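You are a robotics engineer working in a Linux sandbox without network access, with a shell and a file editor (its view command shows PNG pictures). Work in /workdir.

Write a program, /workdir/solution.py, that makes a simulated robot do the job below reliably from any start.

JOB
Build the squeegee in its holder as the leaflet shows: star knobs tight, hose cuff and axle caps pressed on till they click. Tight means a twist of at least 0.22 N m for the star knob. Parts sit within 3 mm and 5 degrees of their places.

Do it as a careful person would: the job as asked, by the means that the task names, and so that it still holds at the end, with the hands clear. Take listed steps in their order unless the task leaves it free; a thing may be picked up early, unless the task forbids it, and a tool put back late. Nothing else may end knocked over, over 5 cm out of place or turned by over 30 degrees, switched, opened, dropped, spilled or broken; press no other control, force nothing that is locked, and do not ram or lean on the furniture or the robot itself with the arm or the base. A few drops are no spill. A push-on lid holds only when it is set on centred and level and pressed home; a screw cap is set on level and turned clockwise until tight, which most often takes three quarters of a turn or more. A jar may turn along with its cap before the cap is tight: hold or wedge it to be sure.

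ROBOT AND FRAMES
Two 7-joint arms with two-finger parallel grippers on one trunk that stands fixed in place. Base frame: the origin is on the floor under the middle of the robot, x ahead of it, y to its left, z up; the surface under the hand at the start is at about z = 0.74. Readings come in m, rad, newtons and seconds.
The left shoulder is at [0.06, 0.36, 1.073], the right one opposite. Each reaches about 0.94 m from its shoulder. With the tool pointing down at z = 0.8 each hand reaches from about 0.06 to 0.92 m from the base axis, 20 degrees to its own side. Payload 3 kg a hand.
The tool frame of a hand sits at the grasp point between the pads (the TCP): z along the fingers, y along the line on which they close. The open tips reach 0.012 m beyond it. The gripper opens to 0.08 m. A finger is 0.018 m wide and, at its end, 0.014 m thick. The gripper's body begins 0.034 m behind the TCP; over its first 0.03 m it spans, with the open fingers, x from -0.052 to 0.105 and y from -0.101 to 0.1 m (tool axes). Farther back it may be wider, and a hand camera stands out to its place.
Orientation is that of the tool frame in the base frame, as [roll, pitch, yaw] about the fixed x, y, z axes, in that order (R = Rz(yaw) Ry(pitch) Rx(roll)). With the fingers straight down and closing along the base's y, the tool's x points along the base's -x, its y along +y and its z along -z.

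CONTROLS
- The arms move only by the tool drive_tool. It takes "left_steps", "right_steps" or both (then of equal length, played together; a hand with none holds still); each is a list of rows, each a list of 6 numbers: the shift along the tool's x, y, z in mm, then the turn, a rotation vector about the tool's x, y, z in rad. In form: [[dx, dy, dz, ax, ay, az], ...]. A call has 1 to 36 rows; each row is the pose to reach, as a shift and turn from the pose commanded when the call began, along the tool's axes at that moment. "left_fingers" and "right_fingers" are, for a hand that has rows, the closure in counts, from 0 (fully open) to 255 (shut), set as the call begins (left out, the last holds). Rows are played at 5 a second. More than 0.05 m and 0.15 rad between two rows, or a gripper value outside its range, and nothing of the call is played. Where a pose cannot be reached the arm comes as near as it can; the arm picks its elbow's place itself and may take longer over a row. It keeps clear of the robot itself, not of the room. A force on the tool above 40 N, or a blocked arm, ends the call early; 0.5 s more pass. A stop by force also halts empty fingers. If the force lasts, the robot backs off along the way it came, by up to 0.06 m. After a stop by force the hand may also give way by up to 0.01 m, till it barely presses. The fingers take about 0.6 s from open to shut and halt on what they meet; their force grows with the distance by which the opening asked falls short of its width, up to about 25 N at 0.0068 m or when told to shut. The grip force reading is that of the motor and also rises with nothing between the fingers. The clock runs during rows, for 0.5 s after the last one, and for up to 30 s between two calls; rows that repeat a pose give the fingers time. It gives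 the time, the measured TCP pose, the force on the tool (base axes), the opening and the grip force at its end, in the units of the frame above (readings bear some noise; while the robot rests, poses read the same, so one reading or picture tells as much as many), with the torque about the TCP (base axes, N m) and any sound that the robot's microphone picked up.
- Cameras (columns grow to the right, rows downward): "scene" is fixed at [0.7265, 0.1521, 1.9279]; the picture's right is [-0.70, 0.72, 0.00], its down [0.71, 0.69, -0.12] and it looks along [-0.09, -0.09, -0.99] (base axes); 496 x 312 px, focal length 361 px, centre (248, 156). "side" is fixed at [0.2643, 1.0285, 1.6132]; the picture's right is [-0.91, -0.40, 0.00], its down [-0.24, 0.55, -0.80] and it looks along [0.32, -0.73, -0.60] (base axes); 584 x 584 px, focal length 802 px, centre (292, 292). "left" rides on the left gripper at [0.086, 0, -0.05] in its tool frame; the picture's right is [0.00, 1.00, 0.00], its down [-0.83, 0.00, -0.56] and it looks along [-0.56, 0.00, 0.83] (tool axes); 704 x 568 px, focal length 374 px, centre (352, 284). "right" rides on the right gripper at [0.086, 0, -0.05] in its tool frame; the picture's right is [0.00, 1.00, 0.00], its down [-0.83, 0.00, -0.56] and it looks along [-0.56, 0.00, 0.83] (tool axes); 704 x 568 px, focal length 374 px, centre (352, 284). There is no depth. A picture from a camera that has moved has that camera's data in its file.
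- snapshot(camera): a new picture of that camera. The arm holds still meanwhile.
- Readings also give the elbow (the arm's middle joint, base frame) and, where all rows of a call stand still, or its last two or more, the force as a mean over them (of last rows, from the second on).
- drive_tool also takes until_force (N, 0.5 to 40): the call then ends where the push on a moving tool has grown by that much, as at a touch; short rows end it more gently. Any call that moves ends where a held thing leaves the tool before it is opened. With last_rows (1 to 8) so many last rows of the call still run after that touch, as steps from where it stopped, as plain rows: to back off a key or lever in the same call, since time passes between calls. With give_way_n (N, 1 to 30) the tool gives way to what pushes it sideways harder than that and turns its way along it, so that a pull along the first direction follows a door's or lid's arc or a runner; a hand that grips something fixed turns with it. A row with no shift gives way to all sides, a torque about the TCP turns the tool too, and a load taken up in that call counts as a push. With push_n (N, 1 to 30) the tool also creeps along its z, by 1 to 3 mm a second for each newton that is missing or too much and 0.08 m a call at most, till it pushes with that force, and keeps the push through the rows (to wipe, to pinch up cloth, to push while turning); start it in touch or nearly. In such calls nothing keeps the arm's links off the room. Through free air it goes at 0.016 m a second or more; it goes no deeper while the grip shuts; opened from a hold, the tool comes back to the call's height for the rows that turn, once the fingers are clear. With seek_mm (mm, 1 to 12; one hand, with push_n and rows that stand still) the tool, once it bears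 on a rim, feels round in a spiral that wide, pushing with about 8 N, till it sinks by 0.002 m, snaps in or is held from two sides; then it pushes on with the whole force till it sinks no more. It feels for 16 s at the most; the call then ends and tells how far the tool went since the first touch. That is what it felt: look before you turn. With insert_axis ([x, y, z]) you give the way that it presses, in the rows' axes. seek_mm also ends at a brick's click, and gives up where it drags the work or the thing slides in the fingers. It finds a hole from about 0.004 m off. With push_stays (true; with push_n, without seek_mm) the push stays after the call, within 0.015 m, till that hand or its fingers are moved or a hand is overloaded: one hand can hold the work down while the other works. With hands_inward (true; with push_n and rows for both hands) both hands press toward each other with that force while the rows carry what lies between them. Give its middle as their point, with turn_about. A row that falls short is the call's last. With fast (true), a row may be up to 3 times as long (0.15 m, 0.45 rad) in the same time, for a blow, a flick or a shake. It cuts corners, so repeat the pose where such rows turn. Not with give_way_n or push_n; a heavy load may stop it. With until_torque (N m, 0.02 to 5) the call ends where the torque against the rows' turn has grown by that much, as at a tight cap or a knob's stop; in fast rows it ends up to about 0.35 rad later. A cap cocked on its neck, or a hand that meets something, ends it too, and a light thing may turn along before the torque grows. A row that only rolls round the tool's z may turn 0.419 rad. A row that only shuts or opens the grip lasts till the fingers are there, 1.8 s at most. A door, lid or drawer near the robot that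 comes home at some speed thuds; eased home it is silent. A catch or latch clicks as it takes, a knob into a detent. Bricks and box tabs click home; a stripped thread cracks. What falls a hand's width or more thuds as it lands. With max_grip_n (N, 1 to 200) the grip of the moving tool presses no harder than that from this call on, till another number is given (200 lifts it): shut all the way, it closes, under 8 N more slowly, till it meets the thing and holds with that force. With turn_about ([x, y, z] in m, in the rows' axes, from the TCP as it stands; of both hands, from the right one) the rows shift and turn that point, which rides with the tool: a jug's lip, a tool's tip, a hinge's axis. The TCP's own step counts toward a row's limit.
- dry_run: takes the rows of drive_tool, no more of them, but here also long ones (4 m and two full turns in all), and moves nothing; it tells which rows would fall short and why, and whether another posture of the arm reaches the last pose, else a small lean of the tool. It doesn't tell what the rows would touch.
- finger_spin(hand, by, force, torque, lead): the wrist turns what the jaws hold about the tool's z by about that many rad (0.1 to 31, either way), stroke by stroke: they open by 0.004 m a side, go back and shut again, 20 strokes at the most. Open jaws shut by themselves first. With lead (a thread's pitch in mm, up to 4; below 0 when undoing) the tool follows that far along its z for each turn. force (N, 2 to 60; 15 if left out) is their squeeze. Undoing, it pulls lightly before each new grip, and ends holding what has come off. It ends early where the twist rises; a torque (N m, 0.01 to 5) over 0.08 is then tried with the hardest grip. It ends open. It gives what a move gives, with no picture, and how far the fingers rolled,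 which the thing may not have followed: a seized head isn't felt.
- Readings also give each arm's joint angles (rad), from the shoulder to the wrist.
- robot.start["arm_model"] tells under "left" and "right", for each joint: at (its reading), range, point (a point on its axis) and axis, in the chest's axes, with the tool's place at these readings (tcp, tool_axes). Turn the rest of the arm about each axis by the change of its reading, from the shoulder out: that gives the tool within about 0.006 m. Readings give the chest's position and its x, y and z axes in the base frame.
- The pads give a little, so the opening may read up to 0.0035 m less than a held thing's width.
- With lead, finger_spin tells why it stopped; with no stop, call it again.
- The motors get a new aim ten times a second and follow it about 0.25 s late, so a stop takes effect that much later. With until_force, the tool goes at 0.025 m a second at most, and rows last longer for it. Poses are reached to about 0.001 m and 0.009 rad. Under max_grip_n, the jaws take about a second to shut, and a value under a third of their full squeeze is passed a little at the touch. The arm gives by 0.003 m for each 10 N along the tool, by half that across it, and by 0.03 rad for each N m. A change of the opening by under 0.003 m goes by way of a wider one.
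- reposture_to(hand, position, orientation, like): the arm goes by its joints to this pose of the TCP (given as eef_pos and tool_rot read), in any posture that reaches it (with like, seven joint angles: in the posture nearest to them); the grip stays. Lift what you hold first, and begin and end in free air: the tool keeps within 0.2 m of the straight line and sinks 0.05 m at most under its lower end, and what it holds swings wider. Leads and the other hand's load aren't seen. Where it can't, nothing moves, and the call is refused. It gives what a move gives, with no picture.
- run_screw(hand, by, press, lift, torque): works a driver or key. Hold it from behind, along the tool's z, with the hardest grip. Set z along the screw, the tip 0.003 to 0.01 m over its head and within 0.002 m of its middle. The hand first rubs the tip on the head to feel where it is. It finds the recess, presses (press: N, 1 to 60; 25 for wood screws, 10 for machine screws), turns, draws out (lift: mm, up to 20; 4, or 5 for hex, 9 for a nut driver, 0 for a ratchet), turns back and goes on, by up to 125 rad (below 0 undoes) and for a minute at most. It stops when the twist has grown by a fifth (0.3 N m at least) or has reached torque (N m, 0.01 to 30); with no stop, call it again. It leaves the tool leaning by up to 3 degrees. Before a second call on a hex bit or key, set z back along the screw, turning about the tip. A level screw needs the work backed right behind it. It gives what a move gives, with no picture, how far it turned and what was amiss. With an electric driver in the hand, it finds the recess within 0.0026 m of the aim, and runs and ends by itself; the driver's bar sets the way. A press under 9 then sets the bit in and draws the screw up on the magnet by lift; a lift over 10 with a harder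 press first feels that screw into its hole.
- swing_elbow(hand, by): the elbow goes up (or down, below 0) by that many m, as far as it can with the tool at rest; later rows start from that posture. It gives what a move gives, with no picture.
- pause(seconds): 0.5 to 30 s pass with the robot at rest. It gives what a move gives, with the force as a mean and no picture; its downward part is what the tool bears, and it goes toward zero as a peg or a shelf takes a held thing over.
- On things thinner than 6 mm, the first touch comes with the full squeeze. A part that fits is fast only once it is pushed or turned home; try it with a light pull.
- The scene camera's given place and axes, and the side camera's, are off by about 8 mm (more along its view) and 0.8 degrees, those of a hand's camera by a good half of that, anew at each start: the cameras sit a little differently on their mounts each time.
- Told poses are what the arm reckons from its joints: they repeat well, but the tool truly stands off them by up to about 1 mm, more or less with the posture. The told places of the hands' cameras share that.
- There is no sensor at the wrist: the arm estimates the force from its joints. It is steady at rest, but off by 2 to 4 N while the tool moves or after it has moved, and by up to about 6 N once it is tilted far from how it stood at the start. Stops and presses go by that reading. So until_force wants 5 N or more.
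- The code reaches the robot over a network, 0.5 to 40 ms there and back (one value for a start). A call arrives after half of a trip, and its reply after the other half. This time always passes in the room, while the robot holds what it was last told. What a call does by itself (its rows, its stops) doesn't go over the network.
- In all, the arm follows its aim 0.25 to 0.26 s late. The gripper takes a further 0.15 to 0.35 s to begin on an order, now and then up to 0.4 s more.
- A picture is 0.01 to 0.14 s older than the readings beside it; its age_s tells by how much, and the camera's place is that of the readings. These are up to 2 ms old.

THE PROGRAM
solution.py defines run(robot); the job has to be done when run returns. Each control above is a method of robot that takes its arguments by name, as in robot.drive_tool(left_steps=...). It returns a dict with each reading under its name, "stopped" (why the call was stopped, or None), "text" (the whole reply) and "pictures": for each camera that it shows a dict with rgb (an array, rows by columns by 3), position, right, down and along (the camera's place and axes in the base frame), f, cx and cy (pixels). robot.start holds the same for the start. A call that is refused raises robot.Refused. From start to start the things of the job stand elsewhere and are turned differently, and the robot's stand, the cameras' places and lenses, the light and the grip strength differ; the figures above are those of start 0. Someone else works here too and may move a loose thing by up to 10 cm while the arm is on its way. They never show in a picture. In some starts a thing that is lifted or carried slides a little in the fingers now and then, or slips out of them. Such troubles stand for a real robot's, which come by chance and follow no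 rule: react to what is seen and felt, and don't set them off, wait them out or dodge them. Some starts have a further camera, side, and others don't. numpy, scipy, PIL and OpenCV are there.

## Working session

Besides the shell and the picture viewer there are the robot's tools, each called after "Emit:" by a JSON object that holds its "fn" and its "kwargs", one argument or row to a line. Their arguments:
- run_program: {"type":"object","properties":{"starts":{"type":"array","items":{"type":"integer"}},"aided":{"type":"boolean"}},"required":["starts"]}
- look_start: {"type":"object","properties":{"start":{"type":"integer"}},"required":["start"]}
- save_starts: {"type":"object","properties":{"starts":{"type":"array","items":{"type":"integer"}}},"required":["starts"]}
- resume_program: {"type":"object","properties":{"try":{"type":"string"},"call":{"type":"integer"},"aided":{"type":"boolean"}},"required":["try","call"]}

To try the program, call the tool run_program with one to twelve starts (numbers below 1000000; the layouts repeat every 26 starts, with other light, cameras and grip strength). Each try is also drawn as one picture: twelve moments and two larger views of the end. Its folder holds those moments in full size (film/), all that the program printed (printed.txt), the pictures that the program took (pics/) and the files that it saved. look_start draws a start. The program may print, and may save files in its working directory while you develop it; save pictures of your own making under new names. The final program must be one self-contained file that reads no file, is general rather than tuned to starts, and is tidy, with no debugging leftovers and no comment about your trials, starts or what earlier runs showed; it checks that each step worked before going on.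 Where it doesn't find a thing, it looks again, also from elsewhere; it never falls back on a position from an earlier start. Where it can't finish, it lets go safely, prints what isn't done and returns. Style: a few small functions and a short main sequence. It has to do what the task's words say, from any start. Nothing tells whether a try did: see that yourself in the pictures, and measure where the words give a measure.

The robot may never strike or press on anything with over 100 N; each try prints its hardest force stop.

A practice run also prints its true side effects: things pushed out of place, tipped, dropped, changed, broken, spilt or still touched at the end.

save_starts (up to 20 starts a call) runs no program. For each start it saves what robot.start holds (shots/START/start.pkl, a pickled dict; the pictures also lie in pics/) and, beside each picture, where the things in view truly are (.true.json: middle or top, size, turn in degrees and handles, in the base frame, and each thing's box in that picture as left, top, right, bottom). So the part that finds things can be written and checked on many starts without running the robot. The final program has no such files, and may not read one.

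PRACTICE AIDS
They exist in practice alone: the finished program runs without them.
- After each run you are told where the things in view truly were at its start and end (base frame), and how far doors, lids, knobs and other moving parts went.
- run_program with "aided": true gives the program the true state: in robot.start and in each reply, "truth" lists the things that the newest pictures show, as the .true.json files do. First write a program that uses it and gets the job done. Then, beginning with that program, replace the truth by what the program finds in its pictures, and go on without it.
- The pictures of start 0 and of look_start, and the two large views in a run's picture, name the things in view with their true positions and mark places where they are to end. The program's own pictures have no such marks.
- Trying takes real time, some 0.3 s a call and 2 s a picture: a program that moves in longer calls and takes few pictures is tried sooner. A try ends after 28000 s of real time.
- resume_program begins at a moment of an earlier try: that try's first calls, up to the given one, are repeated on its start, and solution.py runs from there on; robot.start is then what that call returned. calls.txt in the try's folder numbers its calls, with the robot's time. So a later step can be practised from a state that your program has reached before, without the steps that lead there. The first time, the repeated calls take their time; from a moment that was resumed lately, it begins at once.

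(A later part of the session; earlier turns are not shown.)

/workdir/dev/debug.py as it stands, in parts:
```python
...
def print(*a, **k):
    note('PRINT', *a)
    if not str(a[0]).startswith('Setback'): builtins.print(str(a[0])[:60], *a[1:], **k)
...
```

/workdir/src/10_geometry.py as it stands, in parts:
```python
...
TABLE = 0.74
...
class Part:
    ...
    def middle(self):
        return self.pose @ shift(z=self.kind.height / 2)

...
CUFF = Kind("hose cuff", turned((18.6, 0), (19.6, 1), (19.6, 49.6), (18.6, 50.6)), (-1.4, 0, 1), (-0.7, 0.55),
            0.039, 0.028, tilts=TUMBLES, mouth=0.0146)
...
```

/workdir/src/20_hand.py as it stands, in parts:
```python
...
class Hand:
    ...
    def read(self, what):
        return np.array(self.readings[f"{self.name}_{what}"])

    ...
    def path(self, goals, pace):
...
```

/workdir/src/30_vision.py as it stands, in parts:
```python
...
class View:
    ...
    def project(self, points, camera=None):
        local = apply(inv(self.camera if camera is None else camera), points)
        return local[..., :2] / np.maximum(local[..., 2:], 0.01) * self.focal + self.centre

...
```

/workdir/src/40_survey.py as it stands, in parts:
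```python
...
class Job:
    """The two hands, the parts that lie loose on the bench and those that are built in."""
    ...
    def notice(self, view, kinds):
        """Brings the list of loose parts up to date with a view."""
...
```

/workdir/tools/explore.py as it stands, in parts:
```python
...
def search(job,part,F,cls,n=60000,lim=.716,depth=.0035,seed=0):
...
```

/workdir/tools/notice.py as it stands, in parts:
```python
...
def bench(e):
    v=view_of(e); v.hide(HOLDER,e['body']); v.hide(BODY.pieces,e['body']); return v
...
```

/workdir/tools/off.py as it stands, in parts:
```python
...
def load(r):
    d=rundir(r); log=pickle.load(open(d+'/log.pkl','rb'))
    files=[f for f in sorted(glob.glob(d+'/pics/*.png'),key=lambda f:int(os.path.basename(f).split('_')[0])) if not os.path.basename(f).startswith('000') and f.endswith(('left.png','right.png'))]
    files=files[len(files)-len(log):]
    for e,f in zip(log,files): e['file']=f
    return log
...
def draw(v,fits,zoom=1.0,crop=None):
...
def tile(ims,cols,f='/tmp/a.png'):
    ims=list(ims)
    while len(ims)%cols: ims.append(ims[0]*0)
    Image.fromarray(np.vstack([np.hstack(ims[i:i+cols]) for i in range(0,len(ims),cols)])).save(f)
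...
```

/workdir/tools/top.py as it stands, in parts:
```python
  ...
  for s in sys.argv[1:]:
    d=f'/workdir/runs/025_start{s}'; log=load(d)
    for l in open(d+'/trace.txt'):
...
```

```bash
cd /workdir && cat tools/notice.py tools/off.py tools/plans.py tools/pics.py; for d in runs/024*; do echo == $d; grep PRINT $d/trace.txt | cut -c1-150; done
```

```text
"""replays notice() on the bench views of runs: reports toppled detections"""
import sys,re,time; sys.path.insert(0,'/workdir/tools')
from off import *
G=toppled.__globals__
def bench(e):
    v=view_of(e); v.hide(HOLDER,e['body']); v.hide(BODY.pieces,e['body']); return v
_inv=is_inverted; R=[]
def spy(view,part):
    r=_inv(view,part)
    if r and part.score>.35 and part.tilt<1: R.append((part.kind.name.split()[-1],round(float(part.score),2)))
    return r
G['is_inverted']=spy
if __name__=='__main__':
  ims=[]; step=int(os.environ.get('STEP',1))
  for d in sys.argv[1:]:
    log=load(d); t0=time.process_time(); n=0; out=[]
    for i,e in list(enumerate(log))[int(os.environ.get('FROM',0))::step]:
        if e['tag']!='look_at_bench': continue
        job=Job.__new__(Job); job.loose=[]; v=bench(e); R.clear(); job.notice(v,ROUND); n+=1
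        if R: out.append((i,'inv',*R))
        for p in job.loose:
            if p.tilt>.5:
                out.append((i,p.kind.name.split()[-1],round(float(p.tilt),1),round(float(p.score),2),round(float(np.hypot(*(v.camera-p.middle)[:2,3])/(v.camera-p.middle)[2,3]),2)))
                im=draw(v,[(p.kind.name,p.pose)],1.3,(*v.project(p.middle[:3,3]),120)); cv2.putText(im,f"{d.split('start')[-1]}:{i} {p.kind.name.split()[-1]}",(2,11),0,0.4,(255,0,255),1); cv2.putText(im,f"{p.tilt:.1f} {p.score:.2f}",(2,115),0,0.4,(255,0,255),1); ims.append(im)
    print(d[-11:],n,'views %.1fs each'%((time.process_time()-t0)/max(n,1)),str(out).replace("'",'').replace(', ',' ')[:int(os.environ.get('W',600))],flush=True)
  if ims: tile(ims[:72],12,os.environ.get('OUT','/tmp/a.png'))
"""offline access to the program's code and to the views of a run"""
import glob,pickle,sys,os,json
from PIL import Image
exec(''.join(open(f).read() for f in sorted(glob.glob('/workdir/src/*.py'))))
np.set_printoptions(precision=4,suppress=True,linewidth=200)
Kind.__repr__=lambda s:s.name
KINDS={k.name:k for k in (PLAIN,NOTCHED,COVER)+ROUND}
def mm(p): return np.round(untwist(p)*1000,1).tolist()
class Fake: pass
def rundir(r):
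    r=str(r)
    return r if os.path.isdir(r) and '/' in r else sorted(glob.glob(f'/workdir/runs/{int(r):03d}_*'))[0]
def load(r):
    d=rundir(r); log=pickle.load(open(d+'/log.pkl','rb'))
    files=[f for f in sorted(glob.glob(d+'/pics/*.png'),key=lambda f:int(os.path.basename(f).split('_')[0])) if not os.path.basename(f).startswith('000') and f.endswith(('left.png','right.png'))]
    files=files[len(files)-len(log):]
    for e,f in zip(log,files): e['file']=f
    return log
def view_of(e,mount=None):
    h=Fake(); h.mount=e['mount'] if mount is None else mount; h.pose=e['tcp']; h.width=e['width']; h.gain=e['gain']
    return View(dict(e,rgb=np.array(Image.open(e['file']).convert('RGB'))),h)
def draw(v,fits,zoom=1.0,crop=None):
    im=np.clip(v.rgb,0,255).astype(np.uint8)
    M=np.array([[zoom,0,0],[0,zoom,0]],float); size=(int(704*zoom),int(568*zoom))
    if crop is not None: M[:,2]=crop[2]/2-zoom*np.array(crop[:2]); size=(crop[2],crop[2])
    im=cv2.warpAffine(im,M,size,flags=cv2.INTER_CUBIC) if zoom>=1 or crop is not None else cv2.resize(im,size,interpolation=cv2.INTER_AREA)
    for name,pose in fits:
        k=KINDS.get(name); p,n=outline(v,k,pose) if k else slot_edges(v,pose); uv=v.project(apply(pose,p)); uv=uv[v.shows(uv)]
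        for q in np.round(uv@M[:,:2].T+M[:,2]).astype(int):
            if 0<=q[0]<size[0]-1 and 0<=q[1]<size[1]-1: im[q[1]:q[1]+1+(zoom>=.7),q[0]:q[0]+1+(zoom>=.7)]=(255,0,255) if k else (0,255,0)
    return im
def tile(ims,cols,f='/tmp/a.png'):
    ims=list(ims)
    while len(ims)%cols: ims.append(ims[0]*0)
    Image.fromarray(np.vstack([np.hstack(ims[i:i+cols]) for i in range(0,len(ims),cols)])).save(f)
if __name__=='__main__':
    log=load(sys.argv[1]); cols=int(sys.argv[2]); zoom=float(sys.argv[3]); idx=[]
    for a in sys.argv[4:]: idx+=list(range(*map(int,a.split(':')))) if ':' in a else [int(a)]
    ims=[]
    for i in idx or range(len(log)):
        if i>=len(log): break
        e=log[i]; v=view_of(e); last={}
        for n,_,p,s in e['fits']: last[n]=p
        crop=None
        if zoom>1.5:
            ps=[(n,p) for n,p in last.items() if n!='body']
            crop=(*(v.project(apply(ps[-1][1],[0,0,KINDS[ps[-1][0]].height/2])) if ps else (352,400)),int(os.environ.get('SZ',360)))
        im=draw(v,last.items(),zoom,crop); cv2.putText(im,f"{i} {e['tag']}",(4,16),0,0.5,(255,0,255),2); ims.append(im)
    tile(ims,cols)
"""plans every round part of every layout offline"""
import sys,time; sys.path.insert(0,'/workdir/tools')
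from surv import *
def job_of(L):
    job=Job.__new__(Job); job.built=[]; job.tried=[]; job.body=np.eye(4); f=f'/workdir/dev/layout_{L}.pkl'
    if os.path.exists(f):
        bodies,loose,job.leaflet=pickle.load(open(f,'rb')); job.loose=[Part(KINDS[n],p,s) for n,p,s in loose]
    else:
        T=truth(L); c=[t for t in T if t['name']=='clamp cover'][0]['centre']
        bodies=[shift(.8546 if c[0]>.75 else .8046,round(c[1]/.05)*.05,TABLE+PLATE)]*2; job.leaflet=[]
        job.loose=[Part(KINDS[t['name']],shift(*t['centre'][:2],TABLE)@turn(z=np.radians(t.get('yaw') or 0))) for t in T if KINDS[t['name']] in ROUND]
    job.loose=[p for p in job.loose if p.kind in ROUND]+[Part(KINDS[t['name']],shift(*t['centre'][:2],TABLE)@turn(z=np.radians(t['yaw']+90))@shift(-.0122)) for t in truth(L) if KINDS[t['name']] in ARCS]
    job.hands=[H(n,b) for n,b in zip(('left','right'),bodies)]
    return job
def name(job,part):
    rel=np.round((inv(job.hands[0].body)@part.pose)[:2,3]*1000).astype(int); rel[0]-=sag(rel[1]/1000)*1000 if abs(rel[1])<300 else 0
    return f"{part.kind.name.split()[-1]}{rel.tolist()}"
def tell(job,part,p):
    if p.cost==np.inf: return name(job,part)+' inf'
    aside=(inv(p.pick.pose)@part.pose)[1,3]*1000
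    return f"{name(job,part)} {p.cost:.1f} l{np.arccos(-p.hold[2,2]):.2f} o{(p.pick.opening-part.kind.grip_width)*1000:.0f} s{p.pick.slide} a{aside:.0f} pk{p.pick.cost:.1f} put{p.put.cost:.1f}"
OUT=[]
def fake_set_out(job,part,plan=None):
    plan=plan or plan_carry(job,job.hands,part); OUT.append('SO '+tell(job,part,plan) if plan.cost>1 else 'so')
    if plan.cost==np.inf: job.loose.remove(part); return
    part.pose=plan.put.pose@inv(plan.hold)
G=make_room.__globals__; G['set_out']=fake_set_out
G['find_arc']=lambda job,hand,kind:[p for p in job.loose if p.kind is kind][0]
Job.use=lambda s,h:h
G['find_round']=lambda job,kinds:[p for p in job.loose if p.kind in kinds]
def fake_move(job,hand,goal):
    g=neck_grip(job,hand,goal); OUT.append(f'BODY y{abs(g[1,1]):.2f} l{np.arcsin(g[2,0]):.1f} to {mm(inv(hand.body)@goal)[:2]}'); job.body=inv(hand.body)@goal
G['move_body']=fake_move
if __name__=='__main__':
  for L in map(int,sys.argv[1:]):
    job=job_of(L); t0=time.time(); OUT.clear(); clear_body(job); is_home(job.body) or fake_move(job,job.beside_body(),job.hands[0].body); job.body=np.eye(4); job.loose=[p for p in job.loose if p.kind in ROUND]; OUT.append(f'[{time.time()-t0:.0f}s]')
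    for step,kind,seat in STEPS:
        if kind in ROUND and any(p.kind is kind for p in job.loose):
            try: part,plan=choose(job,kind,seat)
            except Exception as e: OUT.append(f'{kind.name} {type(e).__name__}'); job.built.append(Part(kind,seat)); continue
            if plan.cost>1.5: OUT.append(tell(job,part,plan))
            if part in job.loose: job.loose.remove(part)
        job.built.append(Part(kind,seat))
    print(L,f'{time.time()-t0:.0f}s',' | '.join(OUT),flush=True)
"""tools/pics.py RUN cols zoom size start:view ... -> crops round the last fitted part"""
import sys; sys.path.insert(0,'/workdir/tools')
from off import *
run,cols,zoom,sz=int(sys.argv[1]),int(sys.argv[2]),float(sys.argv[3]),int(sys.argv[4]); ims=[]; logs={}
for a in sys.argv[5:]:
    s,i,*which=a.split(':'); i=int(i)
    if s not in logs: logs[s]=load(f'/workdir/runs/{run:03d}_start{s}')
    e=logs[s][i]; v=view_of(e); fits=[(n,p) for n,_,p,_ in e['fits'] if n!='body']
    if which: fits=[f for f in fits if which[0] in f[0]]
    if e['tag']=='look_at_bench' and not which: fits=[]
    fits=fits[-1:] if which else list({n:(n,p) for n,p in fits}.values())
    c=v.project(apply(fits[0][1],[0,0,KINDS[fits[0][0]].height/2])) if fits and zoom>.75 else (352,284 if zoom<=.75 else 400)
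    im=draw(v,fits,zoom,(*c,sz)); cv2.putText(im,f"{s}:{i} {e['tag']}",(4,16),0,0.5,(255,0,255),2); ims.append(im)
tile(ims,cols)
== runs/024_start28
[324 c160 v38 573] PRINT Setback: the thick washer has slid in the fingers.
[384 c197 v44 656] PRINT Setback: the star knob has slid in the fingers.
[415 c215 v47 689] PRINT Setback: the star knob has slid in the fingers.
[446 c233 v50 720] PRINT Setback: the star knob has slid in the fingers.
[480 c252 v53 755] PRINT Setback: the star knob has slid in the fingers.
[514 c271 v56 792] PRINT Setback: the star knob has slid in the fingers.
[548 c290 v59 824] PRINT Setback: the star knob has slid in the fingers.
[580 c307 v62 854] PRINT Setback: the star knob has slid in the fingers.
[614 c326 v65 883] PRINT Setback: the star knob has slid in the fingers.
[649 c345 v68 915] PRINT Setback: the star knob has slid in the fingers.
[686 c364 v71 954] PRINT Setback: the star knob has slid in the fingers.
[722 c382 v74 993] PRINT Setback: the star knob has slid in the fingers.
[758 c400 v77 1030] PRINT Setback: the star knob has slid in the fingers.
[796 c419 v80 1073] PRINT Setback: the star knob has slid in the fingers.
[830 c435 v83 1106] PRINT Setback: the star knob has slid in the fingers.
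[865 c453 v86 1143] PRINT Setback: the star knob has slid in the fingers.
[912 c473 v89 1193] PRINT Setback: the star knob has slid in the fingers.
[1231 c654 v114 1698] PRINT The squeegee is built.
[1231 c654 v114 1698] PRINT real s 1698 cpu 102
== runs/024_start33
[376 c189 v42 581] PRINT Setback: the star knob has slid in the fingers.
[412 c208 v45 624] PRINT Setback: the star knob has slid in the fingers.
[447 c226 v48 664] PRINT Setback: the star knob has slid in the fingers.
[485 c245 v51 704] PRINT Setback: the star knob has slid in the fingers.
[521 c264 v54 742] PRINT Setback: the star knob has slid in the fingers.
[560 c284 v57 781] PRINT Setback: the star knob has slid in the fingers.
[598 c303 v60 822] PRINT Setback: the star knob has slid in the fingers.
[636 c321 v63 865] PRINT Setback: the star knob has slid in the fingers.
[676 c341 v66 906] PRINT Setback: the star knob has slid in the fingers.
[713 c359 v69 942] PRINT Setback: the star knob has slid in the fingers.
[751 c377 v72 980] PRINT Setback: the star knob has slid in the fingers.
[794 c397 v75 1024] PRINT Setback: the star knob has slid in the fingers.
[886 c444 v80 1121] PRINT Setback: the star knob has slid in the fingers.
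[929 c464 v83 1165] PRINT Setback: the star knob has slid in the fingers.
[973 c485 v86 1209] PRINT Setback: the star knob has slid in the fingers.
[1016 c505 v89 1254] PRINT Setback: the star knob has slid in the fingers.
[1380 c692 v114 1965] PRINT The squeegee is built.
[1380 c692 v114 1965] PRINT real s 1965 cpu 105
== runs/024_start37
[150 c61 v16 244] PRINT Setback: the fingers missed the thick washer.
[189 c75 v18 309] PRINT Setback: the fingers struck something by the thick washer.
[226 c92 v21 370] PRINT Setback: the fingers struck something by the thick washer.
[300 c124 v27 460] PRINT Setback: a thick washer is not where it was.
[360 c150 v34 531] PRINT Setback: the fingers struck the notched rubber strip.
[616 c286 v59 839] PRINT Setback: the star knob has slid in the fingers.
[650 c304 v62 874] PRINT Setback: the star knob has slid in the fingers.
[686 c323 v65 909] PRINT Setback: the star knob has slid in the fingers.
[721 c340 v68 945] PRINT Setback: the star knob has slid in the fingers.
[760 c359 v71 986] PRINT Setback: the star knob has slid in the fingers.
[796 c377 v73 1018] PRINT Setback: the star knob has slid in the fingers.
[836 c397 v76 1057] PRINT Setback: the star knob has slid in the fingers.
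[869 c415 v79 1097] PRINT Setback: the star knob has slid in the fingers.
[899 c432 v82 1129] PRINT Setback: the star knob has slid in the fingers.
[936 c451 v85 1167] PRINT Setback: the star knob has slid in the fingers.
[971 c470 v88 1208] PRINT Setback: the star knob has slid in the fingers.
[1016 c490 v91 1254] PRINT Setback: the star knob has slid in the fingers.
[1061 c510 v94 1300] PRINT Setback: the star knob has slid in the fingers.
[1096 c528 v97 1335] PRINT Setback: the star knob has slid in the fingers.
[1143 c548 v100 1378] PRINT Setback: the star knob has slid in the fingers.
[1192 c568 v103 1424] PRINT Setback: the star knob has slid in the fingers.
[1386 c667 v117 1838] PRINT Setback: the right hand was stopped: stopped in row 7 (right hand): the held thing left the tool; the commanded pose is no
[1547 c764 v131 2173] PRINT The squeegee is built.
[1547 c764 v131 2173] PRINT real s 2173 cpu 177
== runs/024_start38
[112 c45 v16 189] PRINT Setback: the plain rubber strip did not enter its slot.
[146 c59 v18 229] PRINT Setback: the left hand was stopped: stopped in row 8 (left hand): the held thing left the tool; the commanded pose is now the 
[171 c69 v22 287] PRINT Setback: the plain rubber strip was not found.
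[190 c75 v25 327] PRINT Setback: the plain rubber strip was not found.
[262 c104 v32 411] PRINT Setback: the fingers struck the clamp cover.
[280 c112 v34 430] PRINT Setback: the fingers struck the clamp cover.
[298 c120 v36 451] PRINT Setback: the fingers struck the clamp cover.
[318 c128 v38 472] PRINT Setback: the fingers struck the clamp cover.
[362 c151 v41 530] PRINT Setback: the fingers missed the thick washer.
[486 c210 v57 669] PRINT Setback: the fingers missed the thick washer.
[703 c307 v84 903] PRINT Setback: the fingers struck something by the thick washer.
[812 c356 v98 1024] PRINT Setback: the fingers struck something by the thick washer.
[918 c403 v112 1140] PRINT Setback: the fingers struck something by the thick washer.
[1024 c450 v126 1255] PRINT Setback: the fingers struck something by the thick washer.
[1138 c499 v140 1371] PRINT Setback: the fingers struck something by the thick washer.
[1246 c548 v154 1481] PRINT Setback: the fingers struck something by the thick washer.
[1280 c569 v158 1513] PRINT Setback: the fingers struck something by the thick washer.
[1301 c581 v160 1533] PRINT Setback: the fingers struck something by the thick washer.
[1324 c597 v164 1558] PRINT Setback: a thick washer is not where it was.
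[1341 c607 v166 1574] PRINT Setback: the fingers struck something by the thick washer.
[1365 c623 v170 1603] PRINT Setback: a thick washer is not where it was.
[1387 c637 v174 1627] PRINT Setback: a thick washer is not where it was.
[1412 c653 v178 1656] PRINT Setback: a thick washer is not where it was.
[1435 c668 v182 1683] PRINT Setback: a thick washer is not where it was.
[1462 c683 v185 1716] PRINT Setback: the star knob has slid in the fingers.
[1498 c702 v188 1755] PRINT Setback: the star knob has slid in the fingers.
< truncated lines 225-280 >
...95 v42 641] PRINT Setback: the fingers struck the notched rubber strip.
[479 c208 v45 678] PRINT Setback: the cover lies too near the body.
[519 c222 v49 722] PRINT Setback: the cover lies too near the body.
[558 c236 v53 763] PRINT Setback: the cover lies too near the body.
[587 c246 v55 794] PRINT Setback: the cover lies too near the body.
[621 c265 v58 824] PRINT Setback: the fingers missed the thick washer.
[647 c282 v62 852] PRINT Setback: the left hand was stopped: stopped in row 3 (left hand): the force on the tool passed its limit at 40 N (the reading
[670 c298 v66 879] PRINT Setback: a thick washer is not where it was.
[712 c315 v71 924] PRINT Setback: the left hand was stopped: out of reach.
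[712 c315 v71 928] PRINT Setback: the hands can't get at a thick washer.
[718 c317 v72 939] PRINT Setback: the hands can't get at a thick washer.
[723 c319 v73 946] PRINT Setback: the hands can't get at a thick washer.
[728 c321 v74 953] PRINT Setback: the hands can't get at a thick washer.
[732 c323 v75 963] PRINT Setback: the hands can't get at a thick washer.
[738 c325 v76 974] PRINT Setback: the hands can't get at a thick washer.
[743 c327 v77 982] PRINT Setback: the hands can't get at a thick washer.
[748 c329 v78 988] PRINT Setback: the hands can't get at a thick washer.
[752 c331 v79 995] PRINT Setback: the hands can't get at a thick washer.
[757 c333 v80 1008] PRINT Setback: the hands can't get at a thick washer.
[762 c335 v81 1017] PRINT Setback: the hands can't get at a thick washer.
[767 c337 v82 1026] PRINT Setback: the hands can't get at a thick washer.
[792 c349 v85 1057] PRINT Setback: the star knob has slid in the fingers.
[823 c367 v88 1091] PRINT Setback: the star knob has slid in the fingers.
[856 c385 v91 1125] PRINT Setback: the star knob has slid in the fingers.
[890 c403 v94 1164] PRINT Setback: the star knob has slid in the fingers.
[921 c421 v97 1198] PRINT Setback: the star knob has slid in the fingers.
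[956 c440 v100 1235] PRINT Setback: the star knob has slid in the fingers.
[990 c458 v103 1270] PRINT Setback: the star knob has slid in the fingers.
[1026 c477 v106 1303] PRINT Setback: the star knob has slid in the fingers.
[1058 c495 v109 1337] PRINT Setback: the star knob has slid in the fingers.
[1092 c512 v112 1370] PRINT Setback: the star knob has slid in the fingers.
[1129 c530 v115 1406] PRINT Setback: the star knob has slid in the fingers.
[1167 c549 v118 1443] PRINT Setback: the star knob has slid in the fingers.
[1203 c568 v121 1479] PRINT Setback: the star knob has slid in the fingers.
[1240 c586 v124 1514] PRINT Setback: the star knob has slid in the fingers.
[1279 c605 v127 1553] PRINT Setback: the star knob has slid in the fingers.
[1317 c623 v130 1594] PRINT Setback: the star knob has slid in the fingers.
[1367 c650 v134 1648] PRINT Setback: the fingers missed the debris grid.
[1412 c668 v139 1700] PRINT Setback: the left hand was stopped: out of reach.
[1453 c682 v143 1745] PRINT Setback: the left hand was stopped: out of reach.
[1493 c696 v147 1792] PRINT Setback: the left hand was stopped: out of reach.
[1514 c706 v148 1815] PRINT Setback: the left hand was stopped: out of reach.
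[1578 c740 v154 1890] PRINT Setback: the seal did not go home.
[1621 c757 v159 1939] PRINT Setback: the left hand was stopped: out of reach.
[1661 c771 v163 1977] PRINT Setback: the left hand was stopped: out of reach.
[1705 c788 v165 2033] PRINT Setback: the hose cuff did not click.
[1776 c814 v168 2128] PRINT Setback: the hose cuff did not click.
[1840 c837 v173 2198] PRINT Setback: the left hand was stopped: out of reach.
[1881 c851 v177 2236] PRINT Setback: the left hand was stopped: out of reach.
[1896 c860 v178 2254] PRINT Setback: the fingers struck something by the flanged bush.
[1924 c875 v180 2282] PRINT Setback: the fingers struck something by the flanged bush.
[1960 c892 v183 2315] PRINT Setback: the flanged bush has slid in the fingers.
[2021 c921 v187 2363] PRINT Setback: the fingers missed the flanged bush.
[2059 c944 v191 2396] PRINT Setback: the fingers missed the flanged bush.
[2106 c962 v196 2437] PRINT Setback: the left hand was stopped: out of reach.
[2148 c976 v200 2472] PRINT Setback: the left hand was stopped: out of reach.
[2189 c990 v204 2506] PRINT Setback: the left hand was stopped: out of reach.
[2206 c1000 v205 2519] PRINT Setback: the left hand was stopped: stopped in row 7 (left hand): the held thing left the tool; the commanded pose is now
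[2256 c1026 v209 2559] PRINT Setback: the fingers missed the bumper wheel.
[2303 c1044 v214 2597] PRINT Setback: the left hand was stopped: out of reach.
[2343 c1058 v218 2628] PRINT Setback: the left hand was stopped: out of reach.
[2381 c1079 v221 2658] PRINT Setback: the fingers missed the bumper wheel.
[2432 c1105 v225 2697] PRINT Setback: the fingers missed the bumper wheel.
[2490 c1131 v229 2743] PRINT Setback: the fingers missed the bumper wheel.
[2535 c1155 v233 2779] PRINT Setback: the fingers missed the bumper wheel.
[2585 c1177 v236 2825] PRINT Setback: the axle cap did not click.
[2640 c1202 v239 2877] PRINT Setback: the axle cap did not click.
[2696 c1227 v242 2928] PRINT Setback: the axle cap did not click.
[2752 c1252 v245 2977] PRINT Setback: the axle cap did not click.
[2792 c1269 v247 3011] PRINT Setback: the left hand was stopped: stopped in row 27 (left hand): the force on the tool passed its limit at 40 N (the re
[2830 c1286 v249 3043] PRINT Setback: the left hand was stopped: stopped in row 27 (left hand): the force on the tool passed its limit at 40 N (the re
[2870 c1304 v251 3078] PRINT Setback: the left hand was stopped: stopped in row 27 (left hand): the force on the tool passed its limit at 47 N (the re
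[2907 c1320 v253 3117] PRINT Setback: the left hand was stopped: stopped in row 27 (left hand): the force on the tool passed its limit at 40 N (the re
[2931 c1329 v254 3141] PRINT The squeegee is built.
[2931 c1329 v254 3141] PRINT real s 3141 cpu 403
== runs/024_start43
[98 c41 v14 190] PRINT Setback: the fingers struck something by the bumper wheel.
[235 c105 v28 376] PRINT Setback: the clamp cover has slid in the fingers.
[400 c205 v46 621] PRINT Setback: the star knob has slid in the fingers.
[431 c223 v49 656] PRINT Setback: the star knob has slid in the fingers.
[477 c243 v52 702] PRINT Setback: the star knob has slid in the fingers.
[525 c264 v55 750] PRINT Setback: the star knob has slid in the fingers.
[558 c282 v58 784] PRINT Setback: the star knob has slid in the fingers.
[591 c300 v61 821] PRINT Setback: the star knob has slid in the fingers.
[639 c321 v64 864] PRINT Setback: the star knob has slid in the fingers.
[683 c341 v67 905] PRINT Setback: the star knob has slid in the fingers.
[716 c359 v70 939] PRINT Setback: the star knob has slid in the fingers.
[750 c377 v73 974] PRINT Setback: the star knob has slid in the fingers.
[799 c398 v76 1028] PRINT Setback: the star knob has slid in the fingers.
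[850 c419 v79 1085] PRINT Setback: the star knob has slid in the fingers.
[885 c437 v82 1121] PRINT Setback: the star knob has slid in the fingers.
[920 c455 v85 1162] PRINT Setback: the star knob has slid in the fingers.
[967 c475 v88 1212] PRINT Setback: the star knob has slid in the fingers.
[1019 c496 v91 1261] PRINT Setback: the star knob has slid in the fingers.
[1263 c636 v112 1681] PRINT Setback: the bumper wheel did not go home.
[1327 c666 v116 1796] PRINT Setback: the bumper wheel did not go home.
[1406 c695 v120 2009] PRINT Setback: the bumper wheel did not go home.
[1537 c763 v128 2233] PRINT The squeegee is built.
[1537 c763 v128 2233] PRINT real s 2233 cpu 116
== runs/024_start44
[400 c188 v42 664] PRINT Setback: the star knob has slid in the fingers.
[434 c207 v45 703] PRINT Setback: the star knob has slid in the fingers.
[470 c225 v48 740] PRINT Setback: the star knob has slid in the fingers.
[515 c245 v51 783] PRINT Setback: the star knob has slid in the fingers.
[560 c265 v54 828] PRINT Setback: the star knob has slid in the fingers.
[593 c283 v57 865] PRINT Setback: the star knob has slid in the fingers.
[626 c301 v60 898] PRINT Setback: the star knob has slid in the fingers.
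[671 c320 v63 939] PRINT Setback: the star knob has slid in the fingers.
[718 c340 v66 984] PRINT Setback: the star knob has slid in the fingers.
[752 c358 v69 1025] PRINT Setback: the star knob has slid in the fingers.
[798 c378 v72 1075] PRINT Setback: the star knob has slid in the fingers.
[847 c398 v75 1133] PRINT Setback: the star knob has slid in the fingers.
[881 c416 v78 1169] PRINT Setback: the star knob has slid in the fingers.
[920 c435 v81 1210] PRINT Setback: the star knob has slid in the fingers.
[969 c455 v84 1262] PRINT Setback: the star knob has slid in the fingers.
[1020 c475 v87 1313] PRINT Setback: the star knob has slid in the fingers.
[1090 c514 v93 1404] PRINT Setback: the neck seal has slid in the fingers.
[1364 c670 v116 1855] PRINT The squeegee is built.
[1364 c670 v116 1855] PRINT real s 1855 cpu 111
== runs/024_start48
[158 c69 v24 288] PRINT Setback: the notched rubber strip did not enter its slot.
[302 c143 v39 493] PRINT Setback: a thick washer is not where it was.
[424 c215 v51 685] PRINT Setback: the star knob has slid in the fingers.
[457 c234 v54 720] PRINT Setback: the star knob has slid in the fingers.
[488 c252 v57 751] PRINT Setback: the star knob has slid in the fingers.
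[521 c271 v60 785] PRINT Setback: the star knob has slid in the fingers.
[551 c288 v63 815] PRINT Setback: the star knob has slid in the fingers.
[585 c307 v66 851] PRINT Setback: the star knob has slid in the fingers.
[620 c326 v69 886] PRINT Setback: the star knob has slid in the fingers.
[652 c344 v72 916] PRINT Setback: the star knob has slid in the fingers.
[688 c363 v75 951] PRINT Setback: the star knob has slid in the fingers.
[722 c381 v78 990] PRINT Setback: the star knob has slid in the fingers.
[758 c400 v81 1028] PRINT Setback: the star knob has slid in the fingers.
[792 c418 v84 1067] PRINT Setback: the star knob has slid in the fingers.
[829 c437 v87 1110] PRINT Setback: the star knob has slid in the fingers.
[865 c455 v90 1147] PRINT Setback: the star knob has slid in the fingers.
[902 c473 v93 1185] PRINT Setback: the star knob has slid in the fingers.
[937 c491 v96 1224] PRINT Setback: the star knob has slid in the fingers.
[1256 c671 v121 1773] PRINT The squeegee is built.
[1256 c671 v121 1773] PRINT real s 1773 cpu 108
== runs/024_start50
[322 c164 v40 550] PRINT Setback: the star knob has slid in the fingers.
[363 c185 v44 597] PRINT Setback: the star knob has slid in the fingers.
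[404 c206 v48 646] PRINT Setback: the star knob has slid in the fingers.
[443 c226 v52 687] PRINT Setback: the star knob has slid in the fingers.
[477 c245 v55 724] PRINT Setback: the star knob has slid in the fingers.
[509 c263 v58 757] PRINT Setback: the star knob has slid in the fingers.
[546 c283 v61 796] PRINT Setback: the star knob has slid in the fingers.
[578 c300 v64 831] PRINT Setback: the star knob has slid in the fingers.
[617 c320 v67 874] PRINT Setback: the star knob has slid in the fingers.
[651 c338 v70 910] PRINT Setback: the star knob has slid in the fingers.
[688 c357 v73 946] PRINT Setback: the star knob has slid in the fingers.
[723 c375 v76 984] PRINT Setback: the star knob has slid in the fingers.
[759 c393 v79 1024] PRINT Setback: the star knob has slid in the fingers.
[797 c412 v82 1062] PRINT Setback: the star knob has slid in the fingers.
[833 c430 v85 1103] PRINT Setback: the star knob has slid in the fingers.
[870 c448 v88 1146] PRINT Setback: the star knob has slid in the fingers.
[1110 c583 v107 1539] PRINT Setback: the bumper wheel did not go home.
[1172 c611 v111 1643] PRINT Setback: the bumper wheel did not go home.
[1365 c707 v123 2110] PRINT The squeegee is built.
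[1365 c707 v123 2110] PRINT real s 2110 cpu 107
== runs/024_start55
[376 c187 v42 588] PRINT Setback: the star knob has slid in the fingers.
[408 c205 v45 624] PRINT Setback: the star knob has slid in the fingers.
[442 c224 v48 661] PRINT Setback: the star knob has slid in the fingers.
[476 c243 v51 696] PRINT Setback: the star knob has slid in the fingers.
[507 c261 v54 730] PRINT Setback: the star knob has slid in the fingers.
[539 c279 v57 763] PRINT Setback: the star knob has slid in the fingers.
[575 c298 v60 799] PRINT Setback: the star knob has slid in the fingers.
[607 c316 v63 833] PRINT Setback: the star knob has slid in the fingers.
[638 c333 v66 868] PRINT Setback: the star knob has slid in the fingers.
[672 c351 v69 902] PRINT Setback: the star knob has slid in the fingers.
[707 c369 v72 934] PRINT Setback: the star knob has slid in the fingers.
[752 c389 v75 979] PRINT Setback: the star knob has slid in the fingers.
[798 c409 v78 1027] PRINT Setback: the star knob has slid in the fingers.
[833 c427 v81 1068] PRINT Setback: the star knob has slid in the fingers.
[868 c444 v84 1108] PRINT Setback: the star knob has slid in the fingers.
[914 c464 v87 1154] PRINT Setback: the star knob has slid in the fingers.
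[1216 c635 v112 1589] PRINT The squeegee is built.
[1216 c635 v112 1589] PRINT real s 1589 cpu 112
== runs/024_start58
[109 c42 v15 177] PRINT Setback: the right hand was stopped: stopped in row 8 (right hand): the held thing left the tool; the commanded pose is now th
[134 c52 v19 241] PRINT Setback: the plain rubber strip was not found.
[153 c58 v22 281] PRINT Setback: the plain rubber strip was not found.
[173 c64 v25 325] PRINT Setback: the plain rubber strip was not found.
[428 c192 v49 702] PRINT Setback: the star knob has slid in the fingers.
[462 c211 v52 739] PRINT Setback: the star knob has slid in the fingers.
[496 c229 v55 774] PRINT Setback: the star knob has slid in the fingers.
[529 c249 v59 811] PRINT Setback: a star knob is not where it was.
[553 c262 v62 836] PRINT Setback: the star knob has slid in the fingers.
[587 c279 v65 873] PRINT Setback: the star knob has slid in the fingers.
[623 c297 v68 910] PRINT Setback: the star knob has slid in the fingers.
[659 c315 v71 947] PRINT Setback: the star knob has slid in the fingers.
[696 c333 v74 984] PRINT Setback: the star knob has slid in the fingers.
[737 c352 v77 1030] PRINT Setback: the star knob has slid in the fingers.
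[792 c375 v80 1083] PRINT Setback: the star knob has slid in the fingers.
[844 c397 v83 1143] PRINT Setback: the star knob has slid in the fingers.
[913 c429 v87 1211] PRINT Setback: the star knob has slid in the fingers.
[958 c449 v90 1258] PRINT Setback: the star knob has slid in the fingers.
[1002 c469 v93 1305] PRINT Setback: the star knob has slid in the fingers.
[1046 c489 v96 1348] PRINT Setback: the star knob has slid in the fingers.
[1278 c622 v115 1677] PRINT Setback: the right hand was stopped: stopped in row 9 (right hand): the held thing left the tool; the commanded pose is no
[1376 c680 v123 1845] PRINT The squeegee is built.
[1376 c680 v123 1846] PRINT real s 1845 cpu 150
```

```bash
cd /workdir && python3 - <<'E'
import glob,re,collections
tot=collections.Counter(); out=[]
for d in sorted(glob.glob('runs/02[0-5]_*'))+sorted(glob.glob('runs/01[89]_*')):
    try: L=open(d+'/trace.txt').read().split('\n')
    except: continue
    step='';n=0;ev=[]
    for i,l in enumerate(L):
        m=re.search(r'STEP \d+ (.*)',l)
        if m: step=m[1].split()[-1]
        if 'take>grip' in l: n+=1; tot[step]+=1
        if 'left the tool' in l and 'PRINT' not in l: ev.append(f'{step}#{n}')
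    if ev: out.append(d[5:].replace('_start',':')+' '+','.join(ev))
print('; '.join(out)); print(tot, len(glob.glob('runs/02[0-5]_*')))
E
```

```text
020:25 cover#3; 021:1 cover#3; 021:10 cover#3,cuff#14; 021:11 wheel#16; 021:13 wheel#22; 021:16 seal#18; 021:18 wheel#17; 021:2 wheel#18; 021:21 seal#17; 023:29 cuff#7; 024:37 bush#32; 024:38 strip#2; 024:39 bush#27; 024:40 wheel#35; 024:58 strip#1,wheel#30; 025:10 seat_body#7; 025:25 clear_body#6; 025:8 cover#8; 019:12 cover#3,cover#4,cover#5,washer#8,washer#11; 019:2 cover#3
Counter({'knob': 212, 'washer': 180, 'wheel': 139, 'strip': 133, 'seal': 100, 'cover': 68, 'bush': 59, 'seat_body': 56, 'cuff': 52, 'cap': 52, 'grid': 41, 'clear_body': 26}) 57
```

```bash
cd /workdir && cat > /tmp/c.py <<'E'
import sys,re; sys.path.insert(0,'/workdir/tools')
from notice import *
ims=[]
for s in (5,10,15,21):
    d=f'/workdir/runs/025_start{s}'; log=load(d)
    for l in open(d+'/trace.txt'):
        m=re.search(r' v(\d+) \d+\] DROPPED hose cuff \[(.*)\]',l)
        if not m: continue
        for i in (int(m[1])-1,int(m[1]),int(m[1])+1):
            v=bench(log[i]); job=Job.__new__(Job); job.loose=[]; job.notice(v,[CUFF])
            xy=np.array(m[2].split(),float); c=v.project(job.loose[0].middle[:3,3] if job.loose else np.r_[xy,TABLE+.02])
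            im=draw(v,[],1.3,(*c,240)); cv2.putText(im,f"{s}:{i} "+(f"{job.loose[0].tilt:.1f} {job.loose[0].score:.2f}" if job.loose else ''),(4,14),0,0.45,(255,0,255),1); ims.append(im)
tile(ims,6)
E
python3 /tmp/c.py
```

```text
(no output)
```

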